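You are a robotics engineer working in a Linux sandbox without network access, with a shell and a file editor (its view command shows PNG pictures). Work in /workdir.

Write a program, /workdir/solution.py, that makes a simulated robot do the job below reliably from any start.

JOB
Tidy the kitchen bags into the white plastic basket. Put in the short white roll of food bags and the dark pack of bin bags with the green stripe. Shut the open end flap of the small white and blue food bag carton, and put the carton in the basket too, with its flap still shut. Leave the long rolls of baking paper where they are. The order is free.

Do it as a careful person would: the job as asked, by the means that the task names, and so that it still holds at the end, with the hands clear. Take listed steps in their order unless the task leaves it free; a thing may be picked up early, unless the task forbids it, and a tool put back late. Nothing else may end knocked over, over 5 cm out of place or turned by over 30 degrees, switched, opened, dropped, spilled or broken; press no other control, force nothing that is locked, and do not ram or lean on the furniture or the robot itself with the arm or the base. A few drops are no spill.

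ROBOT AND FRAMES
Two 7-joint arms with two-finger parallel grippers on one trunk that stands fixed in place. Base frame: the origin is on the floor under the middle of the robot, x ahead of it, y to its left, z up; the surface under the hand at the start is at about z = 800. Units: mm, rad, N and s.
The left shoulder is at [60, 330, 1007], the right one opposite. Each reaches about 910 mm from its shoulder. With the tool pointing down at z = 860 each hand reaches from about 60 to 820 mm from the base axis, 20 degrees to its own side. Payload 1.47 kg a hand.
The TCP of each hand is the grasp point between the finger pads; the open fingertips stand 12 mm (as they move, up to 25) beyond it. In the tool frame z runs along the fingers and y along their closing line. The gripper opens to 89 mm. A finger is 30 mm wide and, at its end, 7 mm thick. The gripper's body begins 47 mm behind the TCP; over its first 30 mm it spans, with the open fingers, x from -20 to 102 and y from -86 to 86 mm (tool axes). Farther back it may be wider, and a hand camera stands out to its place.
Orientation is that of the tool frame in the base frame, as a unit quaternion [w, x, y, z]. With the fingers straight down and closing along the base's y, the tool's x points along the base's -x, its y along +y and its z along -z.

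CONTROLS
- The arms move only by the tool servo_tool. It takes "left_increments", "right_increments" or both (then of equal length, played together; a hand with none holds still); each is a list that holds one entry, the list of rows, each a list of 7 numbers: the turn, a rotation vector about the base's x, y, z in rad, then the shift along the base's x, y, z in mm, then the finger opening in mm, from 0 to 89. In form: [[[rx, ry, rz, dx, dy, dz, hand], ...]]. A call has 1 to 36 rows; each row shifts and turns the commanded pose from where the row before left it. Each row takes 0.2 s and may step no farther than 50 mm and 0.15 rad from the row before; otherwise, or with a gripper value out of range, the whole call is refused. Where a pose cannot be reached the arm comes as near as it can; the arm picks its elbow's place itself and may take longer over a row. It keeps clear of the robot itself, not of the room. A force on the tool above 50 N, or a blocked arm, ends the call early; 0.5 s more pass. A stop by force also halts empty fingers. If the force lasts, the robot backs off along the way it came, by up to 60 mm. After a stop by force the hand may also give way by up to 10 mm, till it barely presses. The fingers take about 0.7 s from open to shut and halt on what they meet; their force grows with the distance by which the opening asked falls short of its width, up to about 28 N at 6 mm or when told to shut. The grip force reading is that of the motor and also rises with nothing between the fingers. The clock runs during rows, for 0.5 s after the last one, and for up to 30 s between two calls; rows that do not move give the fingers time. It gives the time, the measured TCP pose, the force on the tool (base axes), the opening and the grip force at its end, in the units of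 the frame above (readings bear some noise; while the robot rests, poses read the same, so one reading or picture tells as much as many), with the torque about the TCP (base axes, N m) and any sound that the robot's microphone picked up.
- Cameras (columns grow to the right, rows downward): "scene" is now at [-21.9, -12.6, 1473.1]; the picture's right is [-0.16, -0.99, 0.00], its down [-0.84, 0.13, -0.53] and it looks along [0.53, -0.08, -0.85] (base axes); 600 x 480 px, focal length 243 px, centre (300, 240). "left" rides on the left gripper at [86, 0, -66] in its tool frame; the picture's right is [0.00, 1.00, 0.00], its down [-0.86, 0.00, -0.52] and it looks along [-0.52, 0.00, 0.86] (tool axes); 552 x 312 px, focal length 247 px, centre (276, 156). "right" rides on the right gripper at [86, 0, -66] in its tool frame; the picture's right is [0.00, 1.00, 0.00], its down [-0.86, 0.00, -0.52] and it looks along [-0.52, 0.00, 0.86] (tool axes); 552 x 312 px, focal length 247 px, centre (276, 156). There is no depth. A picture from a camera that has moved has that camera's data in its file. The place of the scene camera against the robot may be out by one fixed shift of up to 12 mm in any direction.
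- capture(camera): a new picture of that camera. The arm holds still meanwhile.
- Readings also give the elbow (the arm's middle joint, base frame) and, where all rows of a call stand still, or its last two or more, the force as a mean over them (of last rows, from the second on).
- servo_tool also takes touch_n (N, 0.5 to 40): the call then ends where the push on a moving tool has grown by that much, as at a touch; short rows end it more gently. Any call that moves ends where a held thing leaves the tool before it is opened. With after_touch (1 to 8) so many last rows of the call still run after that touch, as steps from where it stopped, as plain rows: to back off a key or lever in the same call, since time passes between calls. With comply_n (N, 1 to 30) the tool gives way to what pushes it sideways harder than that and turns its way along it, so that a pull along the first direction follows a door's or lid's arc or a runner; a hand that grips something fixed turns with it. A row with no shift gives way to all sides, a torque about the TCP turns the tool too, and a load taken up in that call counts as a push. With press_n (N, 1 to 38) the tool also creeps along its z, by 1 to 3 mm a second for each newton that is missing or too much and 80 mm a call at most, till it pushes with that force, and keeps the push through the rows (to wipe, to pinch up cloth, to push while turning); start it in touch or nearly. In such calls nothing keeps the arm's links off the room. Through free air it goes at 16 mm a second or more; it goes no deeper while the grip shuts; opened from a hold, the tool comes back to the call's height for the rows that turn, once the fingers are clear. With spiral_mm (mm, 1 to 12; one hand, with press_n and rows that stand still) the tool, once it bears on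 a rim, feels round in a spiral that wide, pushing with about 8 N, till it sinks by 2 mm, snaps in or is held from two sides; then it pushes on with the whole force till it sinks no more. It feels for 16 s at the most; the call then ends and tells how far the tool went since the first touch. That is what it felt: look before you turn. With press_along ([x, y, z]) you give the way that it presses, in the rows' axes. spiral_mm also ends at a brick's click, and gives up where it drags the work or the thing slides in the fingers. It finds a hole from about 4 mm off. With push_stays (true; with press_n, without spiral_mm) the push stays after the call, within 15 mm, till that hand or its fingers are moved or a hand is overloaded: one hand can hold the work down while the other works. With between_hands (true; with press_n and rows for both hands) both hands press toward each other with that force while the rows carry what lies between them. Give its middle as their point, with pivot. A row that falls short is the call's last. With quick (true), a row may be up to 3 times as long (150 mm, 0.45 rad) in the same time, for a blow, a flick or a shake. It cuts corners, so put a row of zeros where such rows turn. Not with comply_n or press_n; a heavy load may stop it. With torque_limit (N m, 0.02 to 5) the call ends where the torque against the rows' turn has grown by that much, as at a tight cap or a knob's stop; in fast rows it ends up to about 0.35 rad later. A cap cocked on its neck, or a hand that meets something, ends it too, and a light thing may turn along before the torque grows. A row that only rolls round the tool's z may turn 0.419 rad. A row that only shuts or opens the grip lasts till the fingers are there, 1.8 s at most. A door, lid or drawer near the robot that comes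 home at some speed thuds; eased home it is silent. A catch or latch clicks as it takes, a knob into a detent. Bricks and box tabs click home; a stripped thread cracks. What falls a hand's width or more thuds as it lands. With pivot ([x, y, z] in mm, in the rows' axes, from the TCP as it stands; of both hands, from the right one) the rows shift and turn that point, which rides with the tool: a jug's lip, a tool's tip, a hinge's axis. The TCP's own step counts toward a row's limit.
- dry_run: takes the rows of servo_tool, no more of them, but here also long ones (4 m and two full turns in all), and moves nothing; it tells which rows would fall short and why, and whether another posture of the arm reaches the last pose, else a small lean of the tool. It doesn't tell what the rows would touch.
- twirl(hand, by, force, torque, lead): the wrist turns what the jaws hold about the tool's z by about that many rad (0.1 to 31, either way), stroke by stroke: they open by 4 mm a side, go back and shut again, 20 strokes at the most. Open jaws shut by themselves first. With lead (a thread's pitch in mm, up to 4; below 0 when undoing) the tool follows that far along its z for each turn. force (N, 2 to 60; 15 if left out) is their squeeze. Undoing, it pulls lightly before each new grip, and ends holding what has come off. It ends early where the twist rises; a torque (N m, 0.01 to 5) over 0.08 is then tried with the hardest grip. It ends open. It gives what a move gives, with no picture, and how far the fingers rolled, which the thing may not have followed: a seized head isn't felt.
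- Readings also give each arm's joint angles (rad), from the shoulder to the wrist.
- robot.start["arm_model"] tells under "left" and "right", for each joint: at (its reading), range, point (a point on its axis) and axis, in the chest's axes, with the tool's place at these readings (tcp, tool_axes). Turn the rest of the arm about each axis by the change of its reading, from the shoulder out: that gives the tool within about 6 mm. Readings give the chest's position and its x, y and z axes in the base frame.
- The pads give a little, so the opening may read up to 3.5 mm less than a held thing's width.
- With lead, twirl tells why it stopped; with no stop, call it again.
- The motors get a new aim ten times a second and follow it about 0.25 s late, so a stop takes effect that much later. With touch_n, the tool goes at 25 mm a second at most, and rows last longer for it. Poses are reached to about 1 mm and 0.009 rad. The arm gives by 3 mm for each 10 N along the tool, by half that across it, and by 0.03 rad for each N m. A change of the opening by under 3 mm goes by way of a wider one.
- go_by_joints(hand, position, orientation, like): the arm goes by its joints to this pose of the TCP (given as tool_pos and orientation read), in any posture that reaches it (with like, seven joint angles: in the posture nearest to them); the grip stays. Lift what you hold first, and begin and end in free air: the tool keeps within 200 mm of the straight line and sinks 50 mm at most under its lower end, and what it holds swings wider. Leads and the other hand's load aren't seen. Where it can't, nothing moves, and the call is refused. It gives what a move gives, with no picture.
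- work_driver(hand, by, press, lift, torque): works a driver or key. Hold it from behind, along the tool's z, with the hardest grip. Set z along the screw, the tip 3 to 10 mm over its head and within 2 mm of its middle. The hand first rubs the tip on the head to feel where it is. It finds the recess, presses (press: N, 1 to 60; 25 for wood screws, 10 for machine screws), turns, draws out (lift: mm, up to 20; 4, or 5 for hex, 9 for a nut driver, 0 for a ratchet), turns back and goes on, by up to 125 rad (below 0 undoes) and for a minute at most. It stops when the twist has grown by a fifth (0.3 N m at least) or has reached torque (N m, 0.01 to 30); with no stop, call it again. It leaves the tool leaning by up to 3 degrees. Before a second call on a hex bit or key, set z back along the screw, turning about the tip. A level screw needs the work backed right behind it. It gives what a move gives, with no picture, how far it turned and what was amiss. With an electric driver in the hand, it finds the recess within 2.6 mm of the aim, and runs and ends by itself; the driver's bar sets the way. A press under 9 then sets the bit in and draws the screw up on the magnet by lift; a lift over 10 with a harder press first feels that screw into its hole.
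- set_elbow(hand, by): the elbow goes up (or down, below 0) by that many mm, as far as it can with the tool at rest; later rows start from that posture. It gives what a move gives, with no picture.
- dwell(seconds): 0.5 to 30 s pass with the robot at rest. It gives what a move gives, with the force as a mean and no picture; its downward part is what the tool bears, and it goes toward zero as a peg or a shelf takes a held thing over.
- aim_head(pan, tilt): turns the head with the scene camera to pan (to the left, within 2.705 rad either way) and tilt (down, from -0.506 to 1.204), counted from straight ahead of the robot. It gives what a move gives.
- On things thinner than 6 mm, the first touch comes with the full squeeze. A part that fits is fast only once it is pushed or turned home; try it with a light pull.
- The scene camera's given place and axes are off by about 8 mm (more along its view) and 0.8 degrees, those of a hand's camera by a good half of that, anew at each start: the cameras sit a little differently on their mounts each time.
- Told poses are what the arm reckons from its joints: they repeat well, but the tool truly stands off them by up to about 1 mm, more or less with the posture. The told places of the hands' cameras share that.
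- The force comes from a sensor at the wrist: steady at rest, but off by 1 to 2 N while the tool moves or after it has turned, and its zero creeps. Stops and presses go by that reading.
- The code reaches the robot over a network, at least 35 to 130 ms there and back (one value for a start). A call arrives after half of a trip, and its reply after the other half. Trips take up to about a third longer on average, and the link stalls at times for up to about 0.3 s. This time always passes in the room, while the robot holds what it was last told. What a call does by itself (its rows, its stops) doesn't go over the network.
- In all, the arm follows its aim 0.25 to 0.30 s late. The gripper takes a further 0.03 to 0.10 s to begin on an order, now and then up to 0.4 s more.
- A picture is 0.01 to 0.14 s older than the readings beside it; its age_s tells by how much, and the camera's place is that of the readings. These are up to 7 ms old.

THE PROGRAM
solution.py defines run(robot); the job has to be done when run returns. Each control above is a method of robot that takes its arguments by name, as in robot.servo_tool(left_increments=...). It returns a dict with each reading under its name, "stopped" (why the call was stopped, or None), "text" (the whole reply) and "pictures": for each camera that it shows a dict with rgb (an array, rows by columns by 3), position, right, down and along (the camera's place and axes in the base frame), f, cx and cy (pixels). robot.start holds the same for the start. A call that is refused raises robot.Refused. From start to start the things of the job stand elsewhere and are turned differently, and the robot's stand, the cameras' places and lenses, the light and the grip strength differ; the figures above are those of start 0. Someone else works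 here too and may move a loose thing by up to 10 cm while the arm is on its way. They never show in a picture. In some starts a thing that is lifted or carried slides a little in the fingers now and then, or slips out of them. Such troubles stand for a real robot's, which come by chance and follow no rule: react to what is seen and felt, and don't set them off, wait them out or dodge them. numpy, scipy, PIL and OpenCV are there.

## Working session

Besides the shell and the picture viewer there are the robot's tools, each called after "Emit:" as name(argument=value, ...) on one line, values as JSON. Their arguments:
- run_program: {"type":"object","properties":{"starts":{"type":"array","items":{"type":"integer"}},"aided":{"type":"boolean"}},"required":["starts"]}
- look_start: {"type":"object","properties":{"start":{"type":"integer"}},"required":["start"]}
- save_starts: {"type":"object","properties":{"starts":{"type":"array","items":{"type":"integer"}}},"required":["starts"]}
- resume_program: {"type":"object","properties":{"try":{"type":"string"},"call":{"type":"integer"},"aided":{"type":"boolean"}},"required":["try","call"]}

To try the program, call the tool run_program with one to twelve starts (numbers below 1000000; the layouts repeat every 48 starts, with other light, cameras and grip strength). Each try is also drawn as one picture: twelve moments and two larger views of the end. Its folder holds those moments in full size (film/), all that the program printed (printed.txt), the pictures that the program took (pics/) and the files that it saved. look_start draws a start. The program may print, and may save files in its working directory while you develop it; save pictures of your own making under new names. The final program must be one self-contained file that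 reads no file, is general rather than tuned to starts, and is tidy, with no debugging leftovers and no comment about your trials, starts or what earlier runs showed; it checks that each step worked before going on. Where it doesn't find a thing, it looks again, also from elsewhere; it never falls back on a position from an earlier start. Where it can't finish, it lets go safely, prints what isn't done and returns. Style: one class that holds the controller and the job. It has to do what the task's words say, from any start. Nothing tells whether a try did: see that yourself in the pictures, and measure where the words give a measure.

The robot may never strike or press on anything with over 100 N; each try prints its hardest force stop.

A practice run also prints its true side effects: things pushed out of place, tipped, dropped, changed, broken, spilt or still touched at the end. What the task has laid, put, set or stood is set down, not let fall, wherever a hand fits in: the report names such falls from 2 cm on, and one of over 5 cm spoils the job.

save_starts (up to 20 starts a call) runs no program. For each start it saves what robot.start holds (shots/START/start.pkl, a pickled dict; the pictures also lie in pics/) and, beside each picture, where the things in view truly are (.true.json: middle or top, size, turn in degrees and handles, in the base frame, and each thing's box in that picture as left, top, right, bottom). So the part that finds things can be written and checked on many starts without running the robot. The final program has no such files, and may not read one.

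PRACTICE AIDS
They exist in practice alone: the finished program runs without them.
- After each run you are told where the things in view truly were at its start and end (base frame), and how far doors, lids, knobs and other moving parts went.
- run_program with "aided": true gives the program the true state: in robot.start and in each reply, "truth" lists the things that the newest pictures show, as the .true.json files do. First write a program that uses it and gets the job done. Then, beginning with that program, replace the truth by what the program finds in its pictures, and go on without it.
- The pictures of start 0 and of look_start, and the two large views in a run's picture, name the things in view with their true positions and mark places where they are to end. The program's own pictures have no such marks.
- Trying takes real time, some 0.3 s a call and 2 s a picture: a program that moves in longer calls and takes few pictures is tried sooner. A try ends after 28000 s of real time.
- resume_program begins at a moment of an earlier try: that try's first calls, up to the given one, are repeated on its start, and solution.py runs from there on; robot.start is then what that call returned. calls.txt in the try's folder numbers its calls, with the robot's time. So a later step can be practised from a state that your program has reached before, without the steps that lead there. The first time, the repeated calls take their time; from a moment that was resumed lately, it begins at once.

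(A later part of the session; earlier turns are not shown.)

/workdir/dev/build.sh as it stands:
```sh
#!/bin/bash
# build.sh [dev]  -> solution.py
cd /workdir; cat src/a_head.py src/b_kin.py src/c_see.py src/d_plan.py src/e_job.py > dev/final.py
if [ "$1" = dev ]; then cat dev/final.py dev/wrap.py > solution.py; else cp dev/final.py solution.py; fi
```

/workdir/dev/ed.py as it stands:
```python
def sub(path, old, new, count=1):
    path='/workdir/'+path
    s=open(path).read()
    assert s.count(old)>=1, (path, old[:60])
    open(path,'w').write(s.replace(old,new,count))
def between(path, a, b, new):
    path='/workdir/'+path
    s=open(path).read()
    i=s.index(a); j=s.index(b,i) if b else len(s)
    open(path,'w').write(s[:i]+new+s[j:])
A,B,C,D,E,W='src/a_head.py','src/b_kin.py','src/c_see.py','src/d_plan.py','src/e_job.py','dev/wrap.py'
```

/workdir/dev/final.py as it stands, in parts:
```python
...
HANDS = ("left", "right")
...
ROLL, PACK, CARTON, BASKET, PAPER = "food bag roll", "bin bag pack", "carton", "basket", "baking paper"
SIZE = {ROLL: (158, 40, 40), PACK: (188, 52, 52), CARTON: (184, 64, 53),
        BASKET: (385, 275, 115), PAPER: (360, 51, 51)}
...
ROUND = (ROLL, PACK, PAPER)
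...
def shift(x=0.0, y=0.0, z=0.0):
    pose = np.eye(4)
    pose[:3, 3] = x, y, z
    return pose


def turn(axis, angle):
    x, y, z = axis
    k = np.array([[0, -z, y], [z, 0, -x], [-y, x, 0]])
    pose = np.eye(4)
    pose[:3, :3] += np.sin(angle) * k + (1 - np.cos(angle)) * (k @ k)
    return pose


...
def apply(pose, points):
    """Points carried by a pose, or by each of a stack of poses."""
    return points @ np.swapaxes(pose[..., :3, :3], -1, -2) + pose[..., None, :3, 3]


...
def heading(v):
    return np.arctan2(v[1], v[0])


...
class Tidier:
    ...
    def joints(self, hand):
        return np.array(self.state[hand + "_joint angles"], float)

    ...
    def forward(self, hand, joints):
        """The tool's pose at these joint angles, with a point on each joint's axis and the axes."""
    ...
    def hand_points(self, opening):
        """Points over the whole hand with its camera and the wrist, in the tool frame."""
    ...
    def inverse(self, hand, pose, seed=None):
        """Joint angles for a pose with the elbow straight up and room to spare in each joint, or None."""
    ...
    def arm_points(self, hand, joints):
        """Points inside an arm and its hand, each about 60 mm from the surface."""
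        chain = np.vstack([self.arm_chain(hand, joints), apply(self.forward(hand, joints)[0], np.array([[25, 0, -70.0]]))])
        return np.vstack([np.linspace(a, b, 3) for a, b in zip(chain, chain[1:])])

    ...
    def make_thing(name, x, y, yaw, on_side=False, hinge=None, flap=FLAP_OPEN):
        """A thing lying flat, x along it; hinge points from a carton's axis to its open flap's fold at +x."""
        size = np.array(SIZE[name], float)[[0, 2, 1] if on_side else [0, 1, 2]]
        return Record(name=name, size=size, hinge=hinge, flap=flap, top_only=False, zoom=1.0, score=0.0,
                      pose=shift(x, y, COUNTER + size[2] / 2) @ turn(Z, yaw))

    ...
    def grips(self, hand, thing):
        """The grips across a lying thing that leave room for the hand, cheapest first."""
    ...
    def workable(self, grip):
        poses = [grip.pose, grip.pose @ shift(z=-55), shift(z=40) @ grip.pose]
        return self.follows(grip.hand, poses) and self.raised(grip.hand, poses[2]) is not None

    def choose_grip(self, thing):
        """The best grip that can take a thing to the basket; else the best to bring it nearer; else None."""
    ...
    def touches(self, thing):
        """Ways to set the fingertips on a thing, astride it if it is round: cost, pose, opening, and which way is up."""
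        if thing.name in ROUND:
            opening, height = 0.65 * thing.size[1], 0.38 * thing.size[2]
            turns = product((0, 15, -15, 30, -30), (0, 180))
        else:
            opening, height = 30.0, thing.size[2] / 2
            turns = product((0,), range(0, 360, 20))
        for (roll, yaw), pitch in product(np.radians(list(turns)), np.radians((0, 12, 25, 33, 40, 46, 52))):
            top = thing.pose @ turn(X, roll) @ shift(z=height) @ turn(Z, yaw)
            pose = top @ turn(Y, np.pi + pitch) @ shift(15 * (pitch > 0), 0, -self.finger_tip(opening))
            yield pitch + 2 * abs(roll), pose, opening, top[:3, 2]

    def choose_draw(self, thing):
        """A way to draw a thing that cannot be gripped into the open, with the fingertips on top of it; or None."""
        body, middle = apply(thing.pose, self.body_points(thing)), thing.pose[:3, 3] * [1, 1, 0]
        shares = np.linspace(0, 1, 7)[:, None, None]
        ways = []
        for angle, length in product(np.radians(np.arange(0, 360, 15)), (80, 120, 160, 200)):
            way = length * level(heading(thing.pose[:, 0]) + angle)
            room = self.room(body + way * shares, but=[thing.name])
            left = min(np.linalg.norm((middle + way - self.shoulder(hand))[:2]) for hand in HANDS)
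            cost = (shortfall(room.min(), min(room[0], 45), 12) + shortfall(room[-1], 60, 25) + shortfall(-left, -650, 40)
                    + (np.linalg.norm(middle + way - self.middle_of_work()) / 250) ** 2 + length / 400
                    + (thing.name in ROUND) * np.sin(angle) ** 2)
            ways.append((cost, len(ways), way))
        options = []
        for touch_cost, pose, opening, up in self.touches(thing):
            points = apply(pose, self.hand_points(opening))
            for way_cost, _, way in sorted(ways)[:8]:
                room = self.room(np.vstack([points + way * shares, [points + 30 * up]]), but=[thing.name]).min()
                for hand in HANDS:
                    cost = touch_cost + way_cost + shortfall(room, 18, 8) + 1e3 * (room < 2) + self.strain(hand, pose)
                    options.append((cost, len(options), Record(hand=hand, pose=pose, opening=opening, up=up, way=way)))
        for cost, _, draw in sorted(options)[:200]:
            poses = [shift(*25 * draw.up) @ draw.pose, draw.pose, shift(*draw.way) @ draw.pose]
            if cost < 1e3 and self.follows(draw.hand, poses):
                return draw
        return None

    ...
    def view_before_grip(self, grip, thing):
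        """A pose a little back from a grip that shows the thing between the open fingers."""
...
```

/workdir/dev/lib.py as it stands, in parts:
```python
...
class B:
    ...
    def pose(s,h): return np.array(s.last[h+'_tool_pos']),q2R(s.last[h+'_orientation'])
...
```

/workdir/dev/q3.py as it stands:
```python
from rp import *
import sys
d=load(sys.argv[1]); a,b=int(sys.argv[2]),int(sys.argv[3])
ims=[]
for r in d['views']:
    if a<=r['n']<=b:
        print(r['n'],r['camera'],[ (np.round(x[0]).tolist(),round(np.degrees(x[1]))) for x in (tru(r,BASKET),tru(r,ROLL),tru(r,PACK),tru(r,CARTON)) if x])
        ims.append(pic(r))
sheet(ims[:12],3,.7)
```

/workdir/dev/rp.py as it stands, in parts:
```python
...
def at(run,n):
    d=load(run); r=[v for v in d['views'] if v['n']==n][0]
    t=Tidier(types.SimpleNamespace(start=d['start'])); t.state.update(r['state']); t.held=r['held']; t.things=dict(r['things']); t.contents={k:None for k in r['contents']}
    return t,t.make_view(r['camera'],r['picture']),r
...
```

View /workdir/dev/v.png

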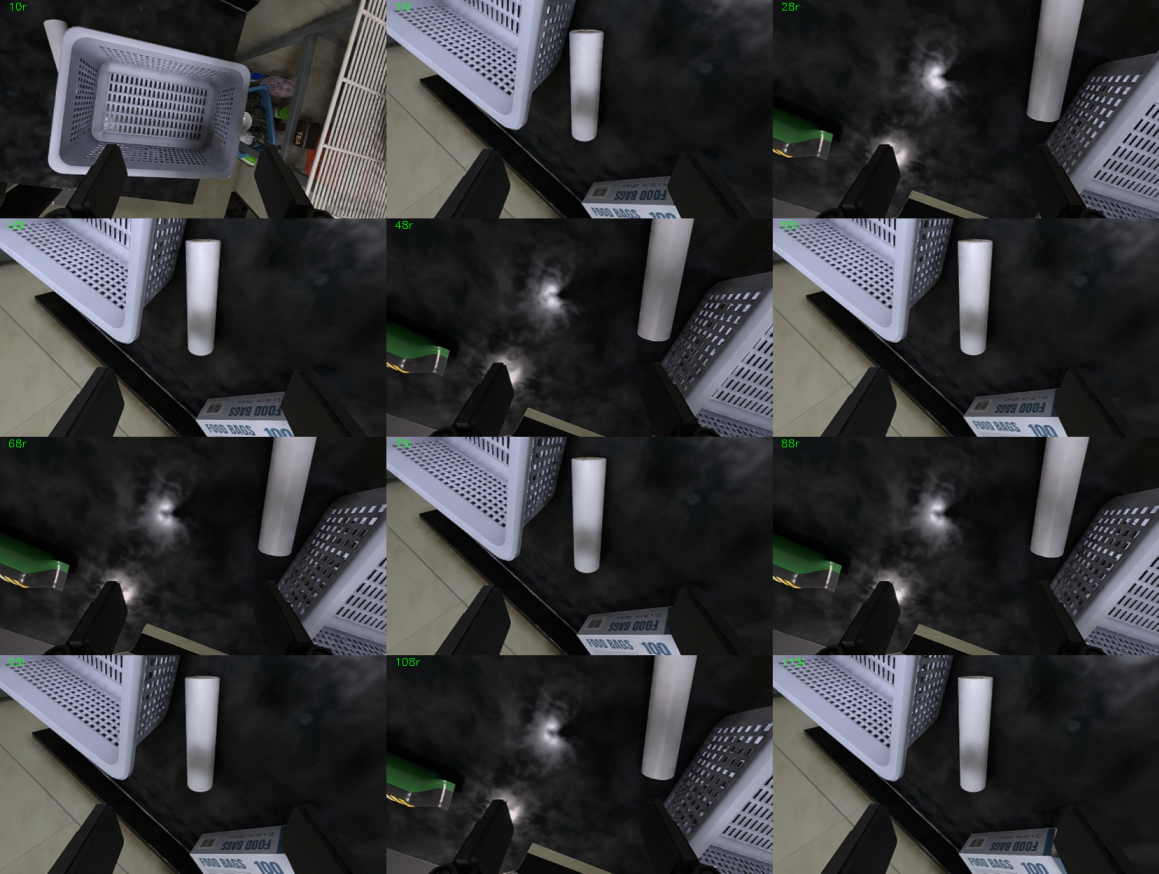

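```bash
cd /workdir/dev; python3 - <<'EOF'
from ed import *
sub(D,"opening, height = 0.65 * thing.size[1], 0.38 * thing.size[2]","opening, height = 0.85 * thing.size[1], 0.26 * thing.size[2]")
sub(D,"turns = product((0, 15, -15, 30, -30), (0, 180))","turns = product((0, 15, -15, 28, -28, 40, -40), (0, 180))")
sub(D,"+ (thing.name in ROUND) * np.sin(angle) ** 2)","+ (thing.name in ROUND) * 30 * np.sin(angle) ** 2)")
EOF
./build.sh dev; cat > q4.py <<'EOF'
from rp import *
t,v,r=at('027_start5',16)
for n,th in t.things.items(): t.first_poses[n]=th.pose
B=t.things[BASKET]
for a,b,y in [(221,-10,-69),(200,0,90),(215,0,90),(230,0,90),(250,0,90),(215,40,70),(215,-40,110),(0,-150,0),(0,-170,0),(0,-190,0),(60,-170,10),(60,170,0)]:
  o=f'{a,b,y}'
  for name in (ROLL,PACK,CARTON):
    P=B.pose@shift(a+(SIZE[name][1]-40)/2*(a>100),b+np.sign(b)*(SIZE[name][1]-40)/2*(a<100))@turn(Z,np.radians(y))
    keep=dict(t.things); th=t.things[name]=t.make_thing(name,*P[:2,3],heading(P[:,0])); 
    if name!=ROLL: t.things.pop(ROLL)
    t.brought_nearer=set()
    g=[g for h in HANDS for g in t.grips(h,th)[:40] if t.workable(g)][:1]
    if g: o+=f' | grip {g[0].kind} r{np.degrees(g[0].roll):.0f}'
    else:
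        d=t.choose_draw(th)
        if d is None: o+=' | NONE'
        else: o+=f' | draw {d.hand[0]} {(d.way@th.pose[:3,:3])[:2].round()} roll {np.degrees(np.arccos(d.up[2])):.0f} lean {np.degrees(np.arccos(-d.pose[2,2])):.0f}'
    t.things=keep
  print(o,flush=True)
EOF
python3 q4.py
```

```text
(221, -10, -69) | draw r [120.   0.] roll 40 lean 41 | draw l [120.   0.] roll 28 lean 30 | draw r [40. 69.] roll 0 lean 0
(200, 0, 90) | NONE | NONE | draw r [-21. -77.] roll 0 lean 12
(215, 0, 90) | draw l [-155.  -41.] roll 40 lean 40 | draw r [-116.  -31.] roll 40 lean 40 | draw r [-40. -69.] roll 0 lean 0
(230, 0, 90) | draw l [-116.  -31.] roll 28 lean 28 | draw r [-116.  -31.] roll 15 lean 15 | draw r [-40. -69.] roll 0 lean 0
(250, 0, 90) | draw l [-80.   0.] roll 15 lean 15 | grip (10, 0) r20 | draw r [-40. -69.] roll 0 lean 0
(215, 40, 70) | draw r [200.  -0.] roll 40 lean 41 | draw r [200.  -0.] roll 40 lean 41 | draw r [ -31. -116.] roll 0 lean 0
(215, -40, 110) | draw r [-120.    0.] roll 40 lean 41 | draw r [-120.    0.] roll 40 lean 41 | draw r [ -60. -104.] roll 0 lean 0
(0, -150, 0) | NONE | NONE | draw r [155. -41.] roll 0 lean 12
(0, -170, 0) | NONE | NONE | draw r [116. -31.] roll 0 lean 12
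(0, -190, 0) | NONE | NONE | draw r [200.  -0.] roll 0 lean 25
(60, -170, 10) | NONE | NONE | draw r [193. -52.] roll 0 lean 12
(60, 170, 0) | draw l [155.  41.] roll 40 lean 54 | draw l [193.  52.] roll 28 lean 37 | draw r [193.  52.] roll 0 lean 0
```

Emit:
resume_program(try="runs/024_start5", call=19, aided=true)

```text
start 5: the program ran to its end; ended at 294 s after 146 calls; force stops 0; side effects: none; picture: runs/028_start5/film.png
truly, at the start (base frame, mm): food bag roll middle [520.0, -7.0, 820.0], turned 28.0 degrees; white basket top [586.0, -424.0, 804.0], turned 97.0 degrees; carton flap middle [650.0, 37.0, 857.0], turned to 99.2 degrees (shut 0.0, open 170.0); food bag carton middle [761.0, -11.0, 826.0], turned 157.0 degrees; roll of bin bags middle [381.0, 117.0, 826.0], turned -91.0 degrees; rear dust tab middle [669.0, 5.0, 827.0], turned to 0.0 degrees (shut 0.0, open 150.0); unwrapped baking paper roll middle [665.0, 248.0, 825.0], turned 0.0 degrees
truly, at the end (base frame, mm): food bag roll middle [601.0, -522.0, 825.0], turned 7.0 degrees; food bag carton middle [529.0, -386.0, 830.0], turned 98.0 degrees; roll of bin bags middle [611.0, -376.0, 829.0], turned 97.0 degrees
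truly, parts that move: carton flap turns from 0 (shut) to 170 (open) degrees: 99.2 at the start, -0 to 99.2 on the way, 0 at the end; rear dust tab turns from 0 (shut) to 150 (open) degrees: 0 at the start, 0 to 0 on the way, 0 at the end; front dust tab turns from 0 (shut) to 150 (open) degrees: 0 at the start, 0 to 0 on the way, 0 at the end; top drawer slides from 0 (shut) to 595 (open) mm: 0 at the start, 0 to 0 on the way, 0 at the end; second drawer slides from 0 (shut) to 595 (open) mm: 0 at the start, 0 to 0 on the way, 0 at the end; kitchen scale tare button slides from 0 (shut) to 2 (open) mm: -0 at the start, -0 to -0 on the way, -0 at the end; third drawer slides from 0 (shut) to 595 (open) mm: 0 at the start, 0 to 0 on the way, 0 at the end; end cupboard door turns from 0 (shut) to 108 (open) degrees: 0 at the start, 0 to 0 on the way, 0 at the end
Setback 63 the bin bag pack slipped from the fingers
```

```bash
cd /workdir; sed -n 7,32p runs/028_start5/log.txt | cut -c1-170; sed -n 12,22p runs/028_start5/calls.log | cut -c1-190; cd dev;python3 q3.py 028_start5 10 45; python3 sum.py 028
```

```text
[ 10   54]     close right basket (587,-423) y97 sc 0.87 seen 0.91 z1.00  | err [1.0, 1.0] dyaw 0.1
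[ 10   54]   pick_up food bag roll
[ 10   54]      grip None cpu 0.3
[ 10   54]    draw_nearer food bag roll
[ 16   66]       close left roll (646,-199) y28 sc 0.98 seen 1.00 z1.08  | err [4.0, -5.0] dyaw 0.0
[ 16   66]      grip None cpu 0.3
[ 16   66]    draw_nearer food bag roll
[ 22   78]       close right roll (642,-193) y28 sc 1.00 seen 1.00 z1.00  | err [0.0, 1.0] dyaw -0.5
[ 22   78]       grip None cpu 0.3
[ 25   84]     stopped servo_tool stopped in row 7 (right hand): TOUCH; the  [[0.0, 0.5, -1.3], [0.2, -0.1, 0.7]]
[ 28   91]      grip right cost 0.5 kind (10, 0) roll -10 open 76.0 direct True cpu 1.0
[ 30   93]      close right roll (698,-138) y28 sc 1.00 seen 1.00 z1.01  | err [-2.0, 1.0] dyaw 0.4
[ 32   95]    take  
[ 36  101]   put_in_basket
[ 39  111]      set_down at [-96.0, 0.0] x tilt 15 height 1.3
[ 45  118]     close right basket (587,-423) y97 sc 0.89 seen 0.91 z1.00  | err [1.0, 1.0] dyaw 0.1
[ 45  118]     arrival food bag roll True True share 0.93
[ 45  118]  tidy bin bag pack
[ 45  118]   pick_up bin bag pack
[ 45  118]      grip right cost 0.0 kind (0, 0) roll 0 open 88.0 direct True cpu 2.0
[ 48  126]      close right pack (385,117) y90 sc 1.00 seen 1.00 z1.00  | err [4.0, 0.0] dyaw 1.0
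[ 50  128]      NOT BELOW  | err [31.0, -73.0] dyaw -3.0
[ 53  131]      close right pack (359,183) y92 sc 1.00 seen 1.00 z1.00  | err [5.0, -7.0] dyaw -0.5
[ 53  131]      grip right cost 0.0 kind (0, 0) roll 0 open 88.0 direct True cpu 1.5
[ 55  134]      close right pack (358,188) y92 sc 1.00 seen 1.00 z1.00  | err [4.0, -2.0] dyaw -0.5
[ 57  135]    take  
12 59.8 go_by_joints   right pos [173.7, -575.4, 1199.6] w 88.8 gf 0.1 F [0.4, 0.6, 0.2] T [-0.09, 0.07, -0.01] q [-1.11, -0.57, -0.02, 1.87, -0.01, 1.84, 1.06]  
13 62.1 go_by_joints   left pos [329.8, 329.3, 1200.0] w 88.8 gf 0.1 F [-0.1, 0.6, -2.6] T [-0.09, 0.02, 0.01] q [0.02, -0.57, -0.01, 1.87, -0.01, 1.84, 0.81]  
14 63.7 go_by_joints   left pos [476.2, 134.1, 1131.1] w 88.8 gf 0.1 F [0.4, 1.0, -1.9] T [-0.26, 0.04, -0.03] q [0.3, -0.29, -0.01, 1.98, 0.34, 1.19, 0.68]  
15 66.1 go_by_joints   left pos [608.6, -89.3, 983.1] w 88.8 gf 0.0 F [0.9, 1.2, -1.8] T [-0.29, 0.08, -0.11] q [0.6, 0.39, 0.01, 1.73, 0.69, 0.48, 0.56]  
16 66.1 capture left    
17 70.0 go_by_joints   left pos [477.4, 137.1, 1132.1] w 88.8 gf 0.0 F [0.4, 1.2, -2.4] T [-0.3, 0.04, -0.04] q [0.28, -0.29, 0.0, 1.98, 0.35, 1.18, 0.67]  
18 71.7 go_by_joints   left pos [329.5, 330.1, 1199.9] w 88.8 gf 0.0 F [-0.3, 1.3, -2.7] T [-0.2, -0.02, 0.0] q [-0.01, -0.58, 0.0, 1.88, 0.0, 1.84, 0.8]  
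19 73.7 go_by_joints   left pos [173.2, 575.0, 1200.4] w 88.8 gf 0.1 F [0.0, 0.4, -1.2] T [-0.07, 0.01, -0.01] q [-1.11, -0.58, -0.02, 1.88, -0.01, 1.84, 1.06]  
20 76.0 go_by_joints   right pos [330.1, -330.6, 1199.7] w 88.8 gf 0.1 F [0.2, 0.0, 0.1] T [0.01, 0.02, 0.0] q [0.04, -0.57, -0.02, 1.88, -0.01, 1.84, 0.88]  
21 78.0 go_by_joints   right pos [572.7, -121.5, 987.1] w 88.8 gf 0.0 F [0.0, 0.2, 0.1] T [-0.03, 0.01, -0.03] q [0.51, 0.12, 0.13, 2.02, -0.99, 1.0, 0.7]  
22 78.0 capture right    
10 right [([586.0, -424.0, 804.0], 97), ([642.0, -194.0, 821.0], 28), ([381.0, 117.0, 826.0], -91), ([761.0, -11.0, 826.0], 157)]
16 left [([586.0, -424.0, 804.0], 97), ([642.0, -194.0, 821.0], 28), ([381.0, 117.0, 826.0], -91), ([761.0, -11.0, 826.0], 157)]
22 right [([586.0, -424.0, 804.0], 97), ([642.0, -194.0, 821.0], 28), ([381.0, 117.0, 826.0], -91), ([761.0, -11.0, 826.0], 157)]
30 right [([586.0, -424.0, 804.0], 97), ([700.0, -139.0, 821.0], 28), ([381.0, 117.0, 826.0], -91), ([761.0, -11.0, 826.0], 157)]
32 right [([586.0, -424.0, 804.0], 97), ([700.0, -139.0, 821.0], 28), ([381.0, 117.0, 826.0], -91), ([761.0, -11.0, 826.0], 157)]
35 right [([586.0, -424.0, 804.0], 97), ([699.0, -137.0, 820.0], 28), ([381.0, 117.0, 826.0], -91), ([761.0, -11.0, 826.0], 157)]
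45 right [([586.0, -424.0, 804.0], 97), ([601.0, -522.0, 825.0], 7), ([381.0, 117.0, 826.0], -91), ([761.0, -11.0, 826.0], 157)]
028_start5 |R draw draw STOP@25 sdx1.3 arr0.93 |P NB@50[31,-73] 
   !63 the bin bag pack slipped from the fingers
   |P arrNO sdl1.2 arr1.14 |C > h sdx-1.0 |C h5,1,9 <click@131> sdl-6.1 arr0.79 [146  294]cpu 25
```

```bash
cd /workdir/dev; python3 - <<'EOF'
from ed import *
sub(D,"* 30 * np.sin(angle) ** 2)","* 10 * np.sin(angle) ** 2)")
EOF
./build.sh dev
```

```text
(no output)
```

Emit:
run_program(starts=[23,17,11,13,14,15,16,19,21,22,25,26], aided=true)

```text
start 23: the program ran to its end; ended at 445 s after 252 calls; force stops 0; side effects: none; picture: runs/029_start23/film.png
truly, at the start (base frame, mm): food bag roll middle [445.0, -23.0, 820.0], turned -82.0 degrees; white basket top [571.0, -297.0, 804.0], turned 176.0 degrees; carton flap middle [774.0, 200.0, 857.0], turned to 99.5 degrees (shut 0.0, open 170.0); food bag carton middle [816.0, 87.0, 826.0], turned 110.0 degrees; roll of bin bags middle [219.0, 288.0, 826.0], turned 83.0 degrees; white basket middle [571.0, -297.0, 857.0], turned 176.0 degrees; unwrapped baking paper roll middle [665.0, 232.0, 825.0], turned 0.0 degrees
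truly, at the end (base frame, mm): food bag roll middle [670.0, -308.0, 824.0], turned 85.0 degrees; white basket top [571.0, -297.0, 804.0], turned 176.0 degrees; carton flap middle [615.0, -338.0, 828.0], turned to 0.0 degrees (shut 0.0, open 170.0); food bag carton middle [522.0, -330.0, 830.0], turned -5.0 degrees; roll of bin bags middle [538.0, -239.0, 829.0], turned 175.0 degrees
truly, parts that move: carton flap turns from 0 (shut) to 170 (open) degrees: 99.5 at the start, 0 to 99.5 on the way, 0 at the end; rear dust tab turns from 0 (shut) to 150 (open) degrees: 0 at the start, 0 to 0.8 on the way, 0.8 at the end; second drawer slides from 0 (shut) to 595 (open) mm: 0 at the start, 0 to 0 on the way, 0 at the end; top drawer slides from 0 (shut) to 595 (open) mm: 0 at the start, 0 to 0 on the way, 0 at the end; third drawer slides from 0 (shut) to 595 (open) mm: 0 at the start, 0 to 0 on the way, 0 at the end; end cupboard door turns from 0 (shut) to 108 (open) degrees: 0 at the start, 0 to 0 on the way, 0 at the end; kitchen scale tare button slides from 0 (shut) to 2 (open) mm: -0 at the start, -0 to -0 on the way, -0 at the end; front dust tab turns from 0 (shut) to 150 (open) degrees: 0.8 at the start, 0.8 to 0.8 on the way, 0.8 at the end
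Setback 16 the food bag roll slipped from the fingers
Setback 33 the food bag roll slipped from the fingers
Setback 57 the food bag roll slipped from the fingers
Setback 76 the food bag roll slipped from the fingers
Setback 115 the bin bag pack slipped from the fingers
Setback 136 the bin bag pack slipped from the fingers
Setback 156 the bin bag pack slipped from the fingers
Setback 212 the carton slipped from the fingers

start 17: the program ran to its end; ended at 219 s after 108 calls; force stops 0; side effects: none; picture: runs/029_start17/film.png
truly, at the start (base frame, mm): food bag roll middle [431.0, -14.0, 820.0], turned -12.0 degrees; carton flap middle [579.0, 245.0, 857.0], turned to 99.2 degrees (shut 0.0, open 170.0); food bag carton middle [696.0, 213.0, 826.0], turned 165.0 degrees; roll of bin bags middle [284.0, 89.0, 826.0], turned -98.0 degrees; rear dust tab middle [603.0, 217.0, 827.0], turned to 0.0 degrees (shut 0.0, open 150.0)
truly, at the end (base frame, mm): food bag roll middle [787.0, -342.0, 825.0], turned -32.0 degrees; carton flap middle [633.0, -504.0, 828.0], turned to 0.0 degrees (shut 0.0, open 170.0); food bag carton middle [682.0, -425.0, 830.0], turned -122.0 degrees; roll of bin bags middle [744.0, -484.0, 830.0], turned -122.0 degrees
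truly, parts that move: carton flap turns from 0 (shut) to 170 (open) degrees: 99.2 at the start, -0 to 99.2 on the way, 0 at the end; rear dust tab turns from 0 (shut) to 150 (open) degrees: 0 at the start, 0 to 0 on the way, 0 at the end; front dust tab turns from 0 (shut) to 150 (open) degrees: 0 at the start, 0 to 0 on the way, 0 at the end; second drawer slides from 0 (shut) to 595 (open) mm: 0 at the start, 0 to 0 on the way, 0 at the end; kitchen scale tare button slides from 0 (shut) to 2 (open) mm: -0 at the start, -0 to -0 on the way, -0 at the end

start 11: the program ran to its end; ended at 149 s after 78 calls; force stops 0; side effects: none; picture: runs/029_start11/film.png
truly, at the start (base frame, mm): food bag roll middle [318.0, 15.0, 820.0], turned 74.0 degrees; white basket top [557.0, -405.0, 804.0], turned 16.0 degrees; carton flap middle [557.0, 130.0, 857.0], turned to 99.2 degrees (shut 0.0, open 170.0); food bag carton middle [677.0, 115.0, 826.0], turned 173.0 degrees; roll of bin bags middle [325.0, 234.0, 826.0], turned 167.0 degrees; rear dust tab middle [584.0, 106.0, 827.0], turned to 0.0 degrees (shut 0.0, open 150.0); white basket middle [557.0, -405.0, 857.0], turned 16.0 degrees
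truly, at the end (base frame, mm): food bag roll middle [648.0, -380.0, 825.0], turned 106.0 degrees; white basket top [557.0, -405.0, 804.0], turned 16.0 degrees; carton flap middle [411.0, -406.0, 828.0], turned to 0.0 degrees (shut 0.0, open 170.0); food bag carton middle [501.0, -384.0, 830.0], turned -166.0 degrees; roll of bin bags middle [520.0, -471.0, 830.0], turned -164.0 degrees
truly, parts that move: carton flap turns from 0 (shut) to 170 (open) degrees: 99.2 at the start, -0 to 99.2 on the way, 0 at the end; rear dust tab turns from 0 (shut) to 150 (open) degrees: 0 at the start, 0 to 0 on the way, 0 at the end; front dust tab turns from 0 (shut) to 150 (open) degrees: 0 at the start, 0 to 0 on the way, 0 at the end; top drawer slides from 0 (shut) to 595 (open) mm: 0 at the start, 0 to 0 on the way, 0 at the end; second drawer slides from 0 (shut) to 595 (open) mm: 0 at the start, 0 to 0 on the way, 0 at the end; kitchen scale tare button slides from 0 (shut) to 2 (open) mm: -0 at the start, -0 to -0 on the way, -0 at the end

start 13: the program ran to its end; ended at 216 s after 102 calls; force stops 0; side effects: none; picture: runs/029_start13/film.png
truly, at the start (base frame, mm): food bag roll middle [395.0, 93.0, 820.0], turned 72.0 degrees; white basket top [666.0, -328.0, 804.0], turned -117.0 degrees; carton flap middle [611.0, 153.0, 857.0], turned to 99.2 degrees (shut 0.0, open 170.0); food bag carton middle [679.0, 53.0, 826.0], turned 124.0 degrees; roll of bin bags middle [546.0, 270.0, 826.0], turned 26.0 degrees; white basket middle [666.0, -328.0, 857.0], turned -117.0 degrees; rear dust tab middle [610.0, 116.0, 827.0], turned to 0.0 degrees (shut 0.0, open 150.0)
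truly, at the end (base frame, mm): food bag roll middle [715.0, -242.0, 824.0], turned -26.0 degrees; food bag carton middle [604.0, -339.0, 830.0], turned -117.0 degrees; roll of bin bags middle [689.0, -387.0, 830.0], turned 62.0 degrees
truly, parts that move: carton flap turns from 0 (shut) to 170 (open) degrees: 99.2 at the start, -0 to 99.2 on the way, 0 at the end; rear dust tab turns from 0 (shut) to 150 (open) degrees: 0 at the start, 0 to 0 on the way, 0 at the end; top drawer slides from 0 (shut) to 595 (open) mm: 0 at the start, 0 to 0 on the way, 0 at the end; second drawer slides from 0 (shut) to 595 (open) mm: 0 at the start, 0 to 0 on the way, 0 at the end; front dust tab turns from 0 (shut) to 150 (open) degrees: 0 at the start, 0 to 0 on the way, 0 at the end; kitchen scale tare button slides from 0 (shut) to 2 (open) mm: -0 at the start, -0 to -0 on the way, -0 at the end; third drawer slides from 0 (shut) to 595 (open) mm: 0 at the start, 0 to 0 on the way, 0 at the end

start 14: the program ran to its end; ended at 205 s after 117 calls; force stops 0; side effects: none; picture: runs/029_start14/film.png
truly, at the start (base frame, mm): food bag roll middle [501.0, -28.0, 820.0], turned -48.0 degrees; white basket top [685.0, -397.0, 804.0], turned -96.0 degrees; carton flap middle [748.0, 108.0, 857.0], turned to 99.2 degrees (shut 0.0, open 170.0); food bag carton middle [704.0, -5.0, 826.0], turned 69.0 degrees; roll of bin bags middle [310.0, 34.0, 826.0], turned -128.0 degrees
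truly, at the end (base frame, mm): food bag roll middle [677.0, -491.0, 825.0], turned -5.0 degrees; carton flap middle [645.0, -261.0, 828.0], turned to 0.0 degrees (shut 0.0, open 170.0); food bag carton middle [638.0, -353.0, 830.0], turned 86.0 degrees; roll of bin bags middle [734.0, -355.0, 830.0], turned -96.0 degrees
truly, parts that move: carton flap turns from 0 (shut) to 170 (open) degrees: 99.2 at the start, -0 to 99.2 on the way, 0 at the end; rear dust tab turns from 0 (shut) to 150 (open) degrees: 0 at the start, 0 to 0 on the way, 0 at the end; second drawer slides from 0 (shut) to 595 (open) mm: 0 at the start, 0 to 0 on the way, 0 at the end; top drawer slides from 0 (shut) to 595 (open) mm: 0 at the start, 0 to 0 on the way, 0 at the end; front dust tab turns from 0 (shut) to 150 (open) degrees: 0.1 at the start, 0.1 to 0.1 on the way, 0.1 at the end
Setback 18 the food bag roll slipped from the fingers
Setback 76 the carton slipped from the fingers

start 15: the program ran to its end; ended at 150 s after 77 calls; force stops 0; side effects: none; picture: runs/029_start15/film.png
truly, at the start (base frame, mm): food bag roll middle [469.0, -38.0, 820.0], turned 54.0 degrees; white basket top [519.0, -420.0, 804.0], turned 174.0 degrees; carton flap middle [827.0, -87.0, 857.0], turned to 99.2 degrees (shut 0.0, open 170.0); food bag carton middle [706.0, -81.0, 826.0], turned -3.0 degrees; roll of bin bags middle [282.0, 22.0, 826.0], turned -30.0 degrees; white basket middle [519.0, -420.0, 857.0], turned 174.0 degrees
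truly, at the end (base frame, mm): food bag roll middle [424.0, -406.0, 825.0], turned -97.0 degrees; white basket top [519.0, -420.0, 804.0], turned 174.0 degrees; carton flap middle [464.0, -453.0, 828.0], turned to 0.0 degrees (shut 0.0, open 170.0); food bag carton middle [556.0, -465.0, 830.0], turned 173.0 degrees; roll of bin bags middle [563.0, -375.0, 830.0], turned 174.0 degrees
truly, parts that move: carton flap turns from 0 (shut) to 170 (open) degrees: 99.2 at the start, -0 to 99.2 on the way, 0 at the end; top drawer slides from 0 (shut) to 595 (open) mm: 0 at the start, 0 to 0 on the way, 0 at the end; second drawer slides from 0 (shut) to 595 (open) mm: 0 at the start, 0 to 0 on the way, 0 at the end; end cupboard door turns from 0 (shut) to 108 (open) degrees: 0 at the start, 0 to 0 on the way, 0 at the end

start 16: the program ran to its end; ended at 215 s after 114 calls; force stops 0; side effects: none; picture: runs/029_start16/film.png
truly, at the start (base frame, mm): food bag roll middle [349.0, 189.0, 820.0], turned -91.0 degrees; white basket top [742.0, -392.0, 804.0], turned 5.0 degrees; carton flap middle [792.0, 146.0, 857.0], turned to 99.2 degrees (shut 0.0, open 170.0); food bag carton middle [703.0, 228.0, 826.0], turned -43.0 degrees; roll of bin bags middle [297.0, 397.0, 826.0], turned 0.0 degrees; unwrapped baking paper roll middle [665.0, 370.0, 825.0], turned 0.0 degrees; top drawer middle [512.0, 245.0, 675.0], slid to 0.0 (shut 0.0, open 595.0)
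truly, at the end (base frame, mm): food bag roll middle [642.0, -398.0, 824.0], turned -86.0 degrees; carton flap middle [687.0, -353.0, 828.0], turned to 0.0 degrees (shut 0.0, open 170.0); food bag carton middle [779.0, -346.0, 830.0], turned -176.0 degrees; roll of bin bags middle [787.0, -432.0, 829.0], turned 5.0 degrees
truly, parts that move: carton flap turns from 0 (shut) to 170 (open) degrees: 99.2 at the start, -0 to 99.2 on the way, 0 at the end; top drawer slides from 0 (shut) to 595 (open) mm: 0 at the start, 0 to 0 on the way, 0 at the end; front dust tab turns from 0 (shut) to 150 (open) degrees: 0 at the start, 0 to 0 on the way, 0 at the end; second drawer slides from 0 (shut) to 595 (open) mm: 0 at the start, 0 to 0 on the way, 0 at the end; kitchen scale tare button slides from 0 (shut) to 2 (open) mm: -0 at the start, -0 to -0 on the way, -0 at the end

start 19: the program ran to its end; ended at 156 s after 76 calls; force stops 0; side effects: none; picture: runs/029_start19/film.png
truly, at the start (base frame, mm): food bag roll middle [331.0, 136.0, 820.0], turned 6.0 degrees; white basket top [496.0, -282.0, 804.0], turned -156.0 degrees; carton flap middle [579.0, 92.0, 857.0], turned to 99.2 degrees (shut 0.0, open 170.0); food bag carton middle [694.0, 129.0, 826.0], turned -162.0 degrees; roll of bin bags middle [338.0, 354.0, 826.0], turned 24.0 degrees; white basket middle [496.0, -282.0, 857.0], turned -156.0 degrees; front dust tab middle [601.0, 121.0, 827.0], turned to 0.0 degrees (shut 0.0, open 150.0)
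truly, at the end (base frame, mm): food bag roll middle [403.0, -325.0, 824.0], turned -66.0 degrees; carton flap middle [466.0, -346.0, 828.0], turned to 0.0 degrees (shut 0.0, open 170.0); food bag carton middle [550.0, -307.0, 830.0], turned -155.0 degrees; roll of bin bags middle [521.0, -236.0, 829.0], turned -155.0 degrees
truly, parts that move: carton flap turns from 0 (shut) to 170 (open) degrees: 99.2 at the start, -0 to 99.2 on the way, 0 at the end; front dust tab turns from 0 (shut) to 150 (open) degrees: 0 at the start, 0 to 0 on the way, 0 at the end; rear dust tab turns from 0 (shut) to 150 (open) degrees: 0 at the start, 0 to 0 on the way, 0 at the end; second drawer slides from 0 (shut) to 595 (open) mm: 0 at the start, 0 to 0 on the way, 0 at the end; end cupboard door turns from 0 (shut) to 108 (open) degrees: 0 at the start, 0 to 0 on the way, 0 at the end; kitchen scale tare button slides from 0 (shut) to 2 (open) mm: -0 at the start, -0 to -0 on the way, -0 at the end

start 21: the program ran to its end; ended at 187 s after 100 calls; force stops 0; side effects: none; picture: runs/029_start21/film.png
truly, at the start (base frame, mm): food bag roll middle [479.0, 59.0, 820.0], turned -116.0 degrees; white basket top [523.0, -359.0, 804.0], turned -138.0 degrees; carton flap middle [810.0, 90.0, 857.0], turned to 99.2 degrees (shut 0.0, open 170.0); food bag carton middle [750.0, 195.0, 826.0], turned -61.0 degrees; roll of bin bags middle [385.0, 358.0, 826.0], turned 177.0 degrees; white basket middle [523.0, -359.0, 857.0], turned -138.0 degrees
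truly, at the end (base frame, mm): food bag roll middle [440.0, -419.0, 824.0], turned 133.0 degrees; white basket top [523.0, -359.0, 804.0], turned -138.0 degrees; food bag carton middle [569.0, -365.0, 830.0], turned 43.0 degrees; roll of bin bags middle [518.0, -307.0, 829.0], turned 44.0 degrees
truly, parts that move: carton flap turns from 0 (shut) to 170 (open) degrees: 99.2 at the start, -0 to 99.2 on the way, 0 at the end; front dust tab turns from 0 (shut) to 150 (open) degrees: 0 at the start, 0 to 0 on the way, 0 at the end; second drawer slides from 0 (shut) to 595 (open) mm: 0 at the start, 0 to 0 on the way, 0 at the end; end cupboard door turns from 0 (shut) to 108 (open) degrees: 0 at the start, 0 to 0 on the way, 0 at the end; kitchen scale tare button slides from 0 (shut) to 2 (open) mm: -0 at the start, -0 to -0 on the way, -0 at the end; third drawer slides from 0 (shut) to 595 (open) mm: 0 at the start, 0 to 0 on the way, 0 at the end

start 22: the program ran to its end; ended at 151 s after 86 calls; force stops 0; side effects: none; picture: runs/029_start22/film.png
truly, at the start (base frame, mm): food bag roll middle [430.0, 41.0, 820.0], turned -65.0 degrees; white basket top [517.0, -317.0, 804.0], turned 108.0 degrees; carton flap middle [776.0, 78.0, 857.0], turned to 99.2 degrees (shut 0.0, open 170.0); food bag carton middle [655.0, 74.0, 826.0], turned 2.0 degrees; roll of bin bags middle [355.0, 312.0, 826.0], turned 60.0 degrees; white basket middle [517.0, -317.0, 857.0], turned 108.0 degrees
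truly, at the end (base frame, mm): food bag roll middle [552.0, -407.0, 824.0], turned 17.0 degrees; white basket top [517.0, -317.0, 804.0], turned 108.0 degrees; carton flap middle [518.0, -187.0, 828.0], turned to 0.0 degrees (shut 0.0, open 170.0); food bag carton middle [544.0, -277.0, 830.0], turned 106.0 degrees; roll of bin bags middle [461.0, -293.0, 830.0], turned 107.0 degrees
truly, parts that move: carton flap turns from 0 (shut) to 170 (open) degrees: 99.2 at the start, -0 to 99.2 on the way, 0 at the end; top drawer slides from 0 (shut) to 595 (open) mm: 0 at the start, 0 to 0 on the way, 0 at the end; second drawer slides from 0 (shut) to 595 (open) mm: 0 at the start, 0 to 0 on the way, 0 at the end; kitchen scale tare button slides from 0 (shut) to 2 (open) mm: -0 at the start, -0 to -0 on the way, -0 at the end; third drawer slides from 0 (shut) to 595 (open) mm: 0 at the start, 0 to 0 on the way, 0 at the end; end cupboard door turns from 0 (shut) to 108 (open) degrees: 0 at the start, 0 to 0 on the way, 0 at the end

start 25: the program ran to its end; ended at 159 s after 90 calls; force stops 0; side effects: none; picture: runs/029_start25/film.png
truly, at the start (base frame, mm): food bag roll middle [523.0, 124.0, 820.0], turned 175.0 degrees; white basket top [719.0, -410.0, 804.0], turned 36.0 degrees; carton flap middle [875.0, -111.0, 857.0], turned to 99.2 degrees (shut 0.0, open 170.0); food bag carton middle [764.0, -64.0, 826.0], turned -23.0 degrees; roll of bin bags middle [330.0, 117.0, 826.0], turned -122.0 degrees
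truly, at the end (base frame, mm): food bag roll middle [801.0, -347.0, 825.0], turned 126.0 degrees; food bag carton middle [712.0, -461.0, 830.0], turned 35.0 degrees; roll of bin bags middle [656.0, -390.0, 830.0], turned -145.0 degrees
truly, parts that move: carton flap turns from 0 (shut) to 170 (open) degrees: 99.2 at the start, -0 to 99.2 on the way, 0 at the end; kitchen scale tare button slides from 0 (shut) to 2 (open) mm: -0 at the start, -0 to -0 on the way, -0 at the end; second drawer slides from 0 (shut) to 595 (open) mm: 0 at the start, 0 to 0 on the way, 0 at the end; third drawer slides from 0 (shut) to 595 (open) mm: 0 at the start, 0 to 0 on the way, 0 at the end

start 26: the program ran to its end; ended at 199 s after 101 calls; force stops 0; side effects: none; picture: runs/029_start26/film.png
truly, at the start (base frame, mm): food bag roll middle [448.0, 152.0, 820.0], turned 21.0 degrees; white basket top [580.0, -312.0, 804.0], turned -159.0 degrees; carton flap middle [640.0, 213.0, 857.0], turned to 99.2 degrees (shut 0.0, open 170.0); food bag carton middle [698.0, 107.0, 826.0], turned 119.0 degrees; roll of bin bags middle [274.0, 287.0, 826.0], turned -156.0 degrees; white basket middle [580.0, -312.0, 857.0], turned -159.0 degrees; rear dust tab middle [636.0, 177.0, 827.0], turned to 0.0 degrees (shut 0.0, open 150.0)
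truly, at the end (base frame, mm): food bag roll middle [486.0, -354.0, 825.0], turned -68.0 degrees; white basket top [580.0, -312.0, 804.0], turned -159.0 degrees; carton flap middle [550.0, -380.0, 828.0], turned to 0.0 degrees (shut 0.0, open 170.0); food bag carton middle [635.0, -343.0, 830.0], turned -157.0 degrees; roll of bin bags middle [603.0, -254.0, 830.0], turned 21.0 degrees
truly, parts that move: carton flap turns from 0 (shut) to 170 (open) degrees: 99.2 at the start, -0 to 99.2 on the way, 0 at the end; rear dust tab turns from 0 (shut) to 150 (open) degrees: 0 at the start, 0 to 0 on the way, 0 at the end; top drawer slides from 0 (shut) to 595 (open) mm: 0 at the start, 0 to 0 on the way, 0 at the end; kitchen scale tare button slides from 0 (shut) to 2 (open) mm: -0 at the start, -0 to -0 on the way, -0 at the end; second drawer slides from 0 (shut) to 595 (open) mm: 0 at the start, 0 to 0 on the way, 0 at the end; front dust tab turns from 0 (shut) to 150 (open) degrees: 0 at the start, 0 to 0 on the way, 0 at the end
Setback 30 the right hand fell short: out of reach
```

```bash
cd /workdir/dev; python3 sum.py 029 | cut -c1-240;  awk '{n=substr($0,2,3)+0} n>=24 && n<=40' ../runs/029_start26/log.txt | cut -c1-170; sed -n 25,32p ../runs/029_start26/calls.log | cut -c1-200
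```

```text
029_start11 |R c:roll@11(0.77 e-6,-4,-0) sdx1.6 arr0.82 |P c:pack@30(1.0 e9,-8,0) sdl3.6 arr0.96 |C h <click@63> sdl1.9 arr0.89 [ 78  149]cpu 12
029_start13 |R sdx12.4 arr0.58 |P sdl2.7 arr1.01 |C > h sdl-0.3 |C h <click@87> sdl-1.7 arr1.11 [102  216]cpu 13
029_start14 |R 
   !18 the food bag roll slipped from the fingers
   |R arrNO sdx8.2 arr0.82 |P sdl2.3 arr0.61 |C 
   !76 the carton slipped from the fingers
   |C arrNO f:carton@85(1.0 e2,5,-0 [0,0,1]65) c:carton@88(0.95 e-2,3,-0 [0,0,1]65) h3,1,3 <click@102> sdl3.8 arr1.02 [117  205]cpu 18
029_start15 |R sdx0.4 arr0.82 |P sdl2.3 arr0.96 |C h <click@62> sdl-1.3 arr0.44 [ 77  150]cpu 13
029_start16 |R sdx1.2 arr0.96 |P sdl4.8 arr0.81 |C > h sdx0.9 |C h <click@99> sdl1.9 arr0.79 [114  215]cpu 14
029_start17 |R f:carton@5(0.95 e40,-1,-4 [0,0,1]65) c:basket@8(0.97 e9,1,-0) NB@13[-55,-25] sdx0.1 c:basket@34(0.96 e9,1,-0) arr0.66 |P sdl2.5 c:basket@54(0.95 e9,1,-0) arr1.43 |C > h3,2,2 sdl0.2 |C h <click@93> sdl-0.7 c:basket@106(0.98 e9
029_start19 |R sdx0.7 arr0.90 |P sdl1.7 arr0.74 |C h3,-0,1 <click@62> sdl-3.1 arr0.58 [ 76  156]cpu 13
029_start21 |R sdx1.7 arr0.86 |P sdl6.0 arr0.98 |C > h sdl0.7 |C c:carton@73(0.7 e-9,5,-0 [0,0,1]99) h <click@86> sdl1.0 arr0.94 [100  187]cpu 14
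029_start22 |R NB@13[-4,-52] sdx0.5 arr0.84 |P sdl2.2 arr0.65 |C h6,-6,1 <click@72> sdl-0.9 arr1.06 [ 86  151]cpu 14
029_start23 |R 
   !16 the food bag roll slipped from the fingers
   |R arrNO 
   !33 the food bag roll slipped from the fingers
   |R arrNO NB@45[-26,-59] 
   !57 the food bag roll slipped from the fingers
   |R arrNO 
   !76 the food bag roll slipped from the fingers
   |R arrNO sdx3.9 arr0.91 |P 
   !115 the bin bag pack slipped from the fingers
   |P arrNO > h 
   !136 the bin bag pack slipped from the fingers
   |P arrNO 
   !156 the bin bag pack slipped from the fingers
   |P arrNO sdl4.5 arr0.99 |C f:paper@194(0.77 e33,-15,0) f:carton@194(0.78 e11,-13,-1 [0,0,1]99) c:carton@197(0.79 e-1,2,-0 [0,0,1]48) NB@199[-1,2] > h 
   !212 the carton slipped from the fingers
   |C arrNO f:carton@222(0.95 e14,3,1 [0,0,1]65) c:carton@226(0.78 e-3,2,0 [0,0,1]48) h <click@239> sdl-1.9 arr1.18 [252  445]cpu 61
029_start25 |R NB@14[30,57] sdx1.4 arr0.77 |P sdl1.6 c:basket@54(0.71 e1,7,0) arr1.04 |C h-3,-0,-1 <click@74> sdl-0.5 arr1.05 [ 90  159]cpu 14
029_start26 |R sdx0.7 arr0.83 |P STOP@29 
   !30 the right hand fell short: out of reach
   |P sdl1.8 arr1.15 |C > h sdl-0.7 |C h <click@86> sdl-1.3 arr0.99 [101  199]cpu 14
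[ 27   54]     close right basket (582,-313) y21 sc 1.00 seen 0.78 z1.01  | err [2.0, -1.0] dyaw 0.5
[ 27   54]     arrival food bag roll True True share 0.83
[ 27   54]  tidy bin bag pack
[ 27   54]   pick_up bin bag pack
[ 27   54]      grip right cost 0.0 kind (0, 0) roll 0 open 88.0 direct True cpu 1.2
[ 29   58]    REFUSED go_by_joints it found no way there; nothing moved
[ 30   63]  SETBACK the right hand fell short: out of reach
[ 30   63]  tidy bin bag pack
[ 30   63]   pick_up bin bag pack
[ 30   63]      grip right cost 0.1 kind (10, 0) roll 0 open 88.0 direct True cpu 1.2
[ 32   69]      close right pack (275,282) y25 sc 1.00 seen 1.00 z1.00  | err [1.0, -5.0] dyaw 0.5
[ 34   70]    take  
[ 38   77]   put_in_basket
25 50.4 servo_tool   right pos [505.5, -350.4, 983.8] w 88.5 gf 0.1 F [-0.2, 0.2, -0.5] T [-0.04, -0.02, 0.0] q [-0.07, 0.17, 0.0, 1.76, 0.04, 1.52, -2.0]  
26 54.1 go_by_joints   right pos [564.5, -325.5, 1181.5] w 88.5 gf 0.0 F [-0.3, -0.6, -0.4] T [0.08, -0.03, 0.0] q [0.02, -0.07, -0.0, 1.58, -0.0, 1.37, 0.53]  
27 54.1 capture right    
28 58.0 go_by_joints   right pos [419.9, -55.4, 1121.2] w 88.5 gf 0.0 F [0.0, -0.1, 0.0] T [0.03, 0.02, -0.01] q [0.62, -0.18, 0.03, 1.83, 0.0, 1.37, -0.88]  
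29 58.0 go_by_joints   right pos [419.9, -55.4, 1121.2] w 88.5 gf 0.0 F [0.0, -0.1, 0.0] T [0.03, 0.02, -0.01] q [0.62, -0.18, 0.03, 1.83, 0.0, 1.37, -0.88]  
30 63.3 servo_tool   right pos [251.6, 249.5, 1038.6] w 88.5 gf 0.0 F [0.0, 0.6, 0.8] T [-0.09, -0.05, 0.01] q [0.98, 0.52, 0.41, 1.18, -0.2, 1.48, -2.09]  
31 68.8 go_by_joints   right pos [297.7, 295.1, 997.5] w 88.5 gf 0.0 F [-0.2, -0.1, -0.9] T [0.03, -0.01, -0.02] q [1.26, 0.62, -0.02, 1.12, -0.12, 1.28, 0.86]  
32 68.8 capture right    
```

```bash
cd /workdir/dev; cat > q1.py <<'EOF'
from rp import *
t,v,r=at('029_start26',27)
def near(q,lab):
    q=np.array(q); T=t.forward('right',q)[0]
    A=np.vstack([t.arm_points('right',q),apply(T, np.array([[0, 50, -60], [0, -50, -60], [70, 0, -80.0]]))]); B=t.arm_points('left',t.joints('left'))
    D=cdist(A,B); i,j=np.unravel_index(D.argmin(),D.shape); print(lab,D.min().round(),i,j,A[i].round(),B[j].round(), 'axis', np.linalg.norm(A[:,:2],axis=1).min().round(), A[np.linalg.norm(A[:,:2],axis=1).argmin()].round())
    H=apply(T,t.hand_points(89)); D=cdist(H,B); i,j=np.unravel_index(D.argmin(),D.shape); print('   hand',D.min().round(),t.hand_points(89)[i].round(),B[j].round())
near([0.98,0.52,0.41,1.18,-0.2,1.48,-2.09],'stop26')
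near([0.96,0.15,0.27,2.01,0.35,0.56,-0.48],'stop23')
near([1.26, 0.62, -0.02, 1.12, -0.12, 1.28, 0.86],'ok26')
th=t.things[PACK]; t.first_poses={n:x.pose for n,x in t.things.items()}; g=t.choose_grip(th); p=t.view_before_grip(g,th); near(t.inverse('right',p),'goal'); print(p.round(2))
EOF
python3 q1.py
```

```text
stop26 163.0 38 5 [ 184.  227. 1115.] [  96.  312. 1007.] axis 199.0 [ 197.   29. 1263.]
   hand 123.0 [110.  14. -98.] [  23.  257. 1133.]
stop23 139.0 37 5 [ 192.  216. 1035.] [  96.  312. 1007.] axis 176.0 [ 163.  -68. 1218.]
   hand 104.0 [ 15. -58.   4.] [  96.  312. 1007.]
ok26 184.0 37 5 [ 270.  337. 1059.] [  96.  312. 1007.] axis 166.0 [ 112. -123. 1215.]
   hand 150.0 [-56. -18. -80.] [  96.  312. 1007.]
goal 143.0 36 5 [ 212.  311. 1090.] [  96.  312. 1007.] axis 170.0 [ 100. -138. 1231.]
   hand 101.0 [15. 58.  4.] [  96.  312. 1007.]
[[-9.10000e-01 -4.10000e-01  0.00000e+00  2.32570e+02]
 [-4.10000e-01  9.10000e-01  0.00000e+00  2.65450e+02]
 [-0.00000e+00  0.00000e+00 -1.00000e+00  1.02955e+03]
 [ 0.00000e+00  0.00000e+00  0.00000e+00  1.00000e+00]]
```

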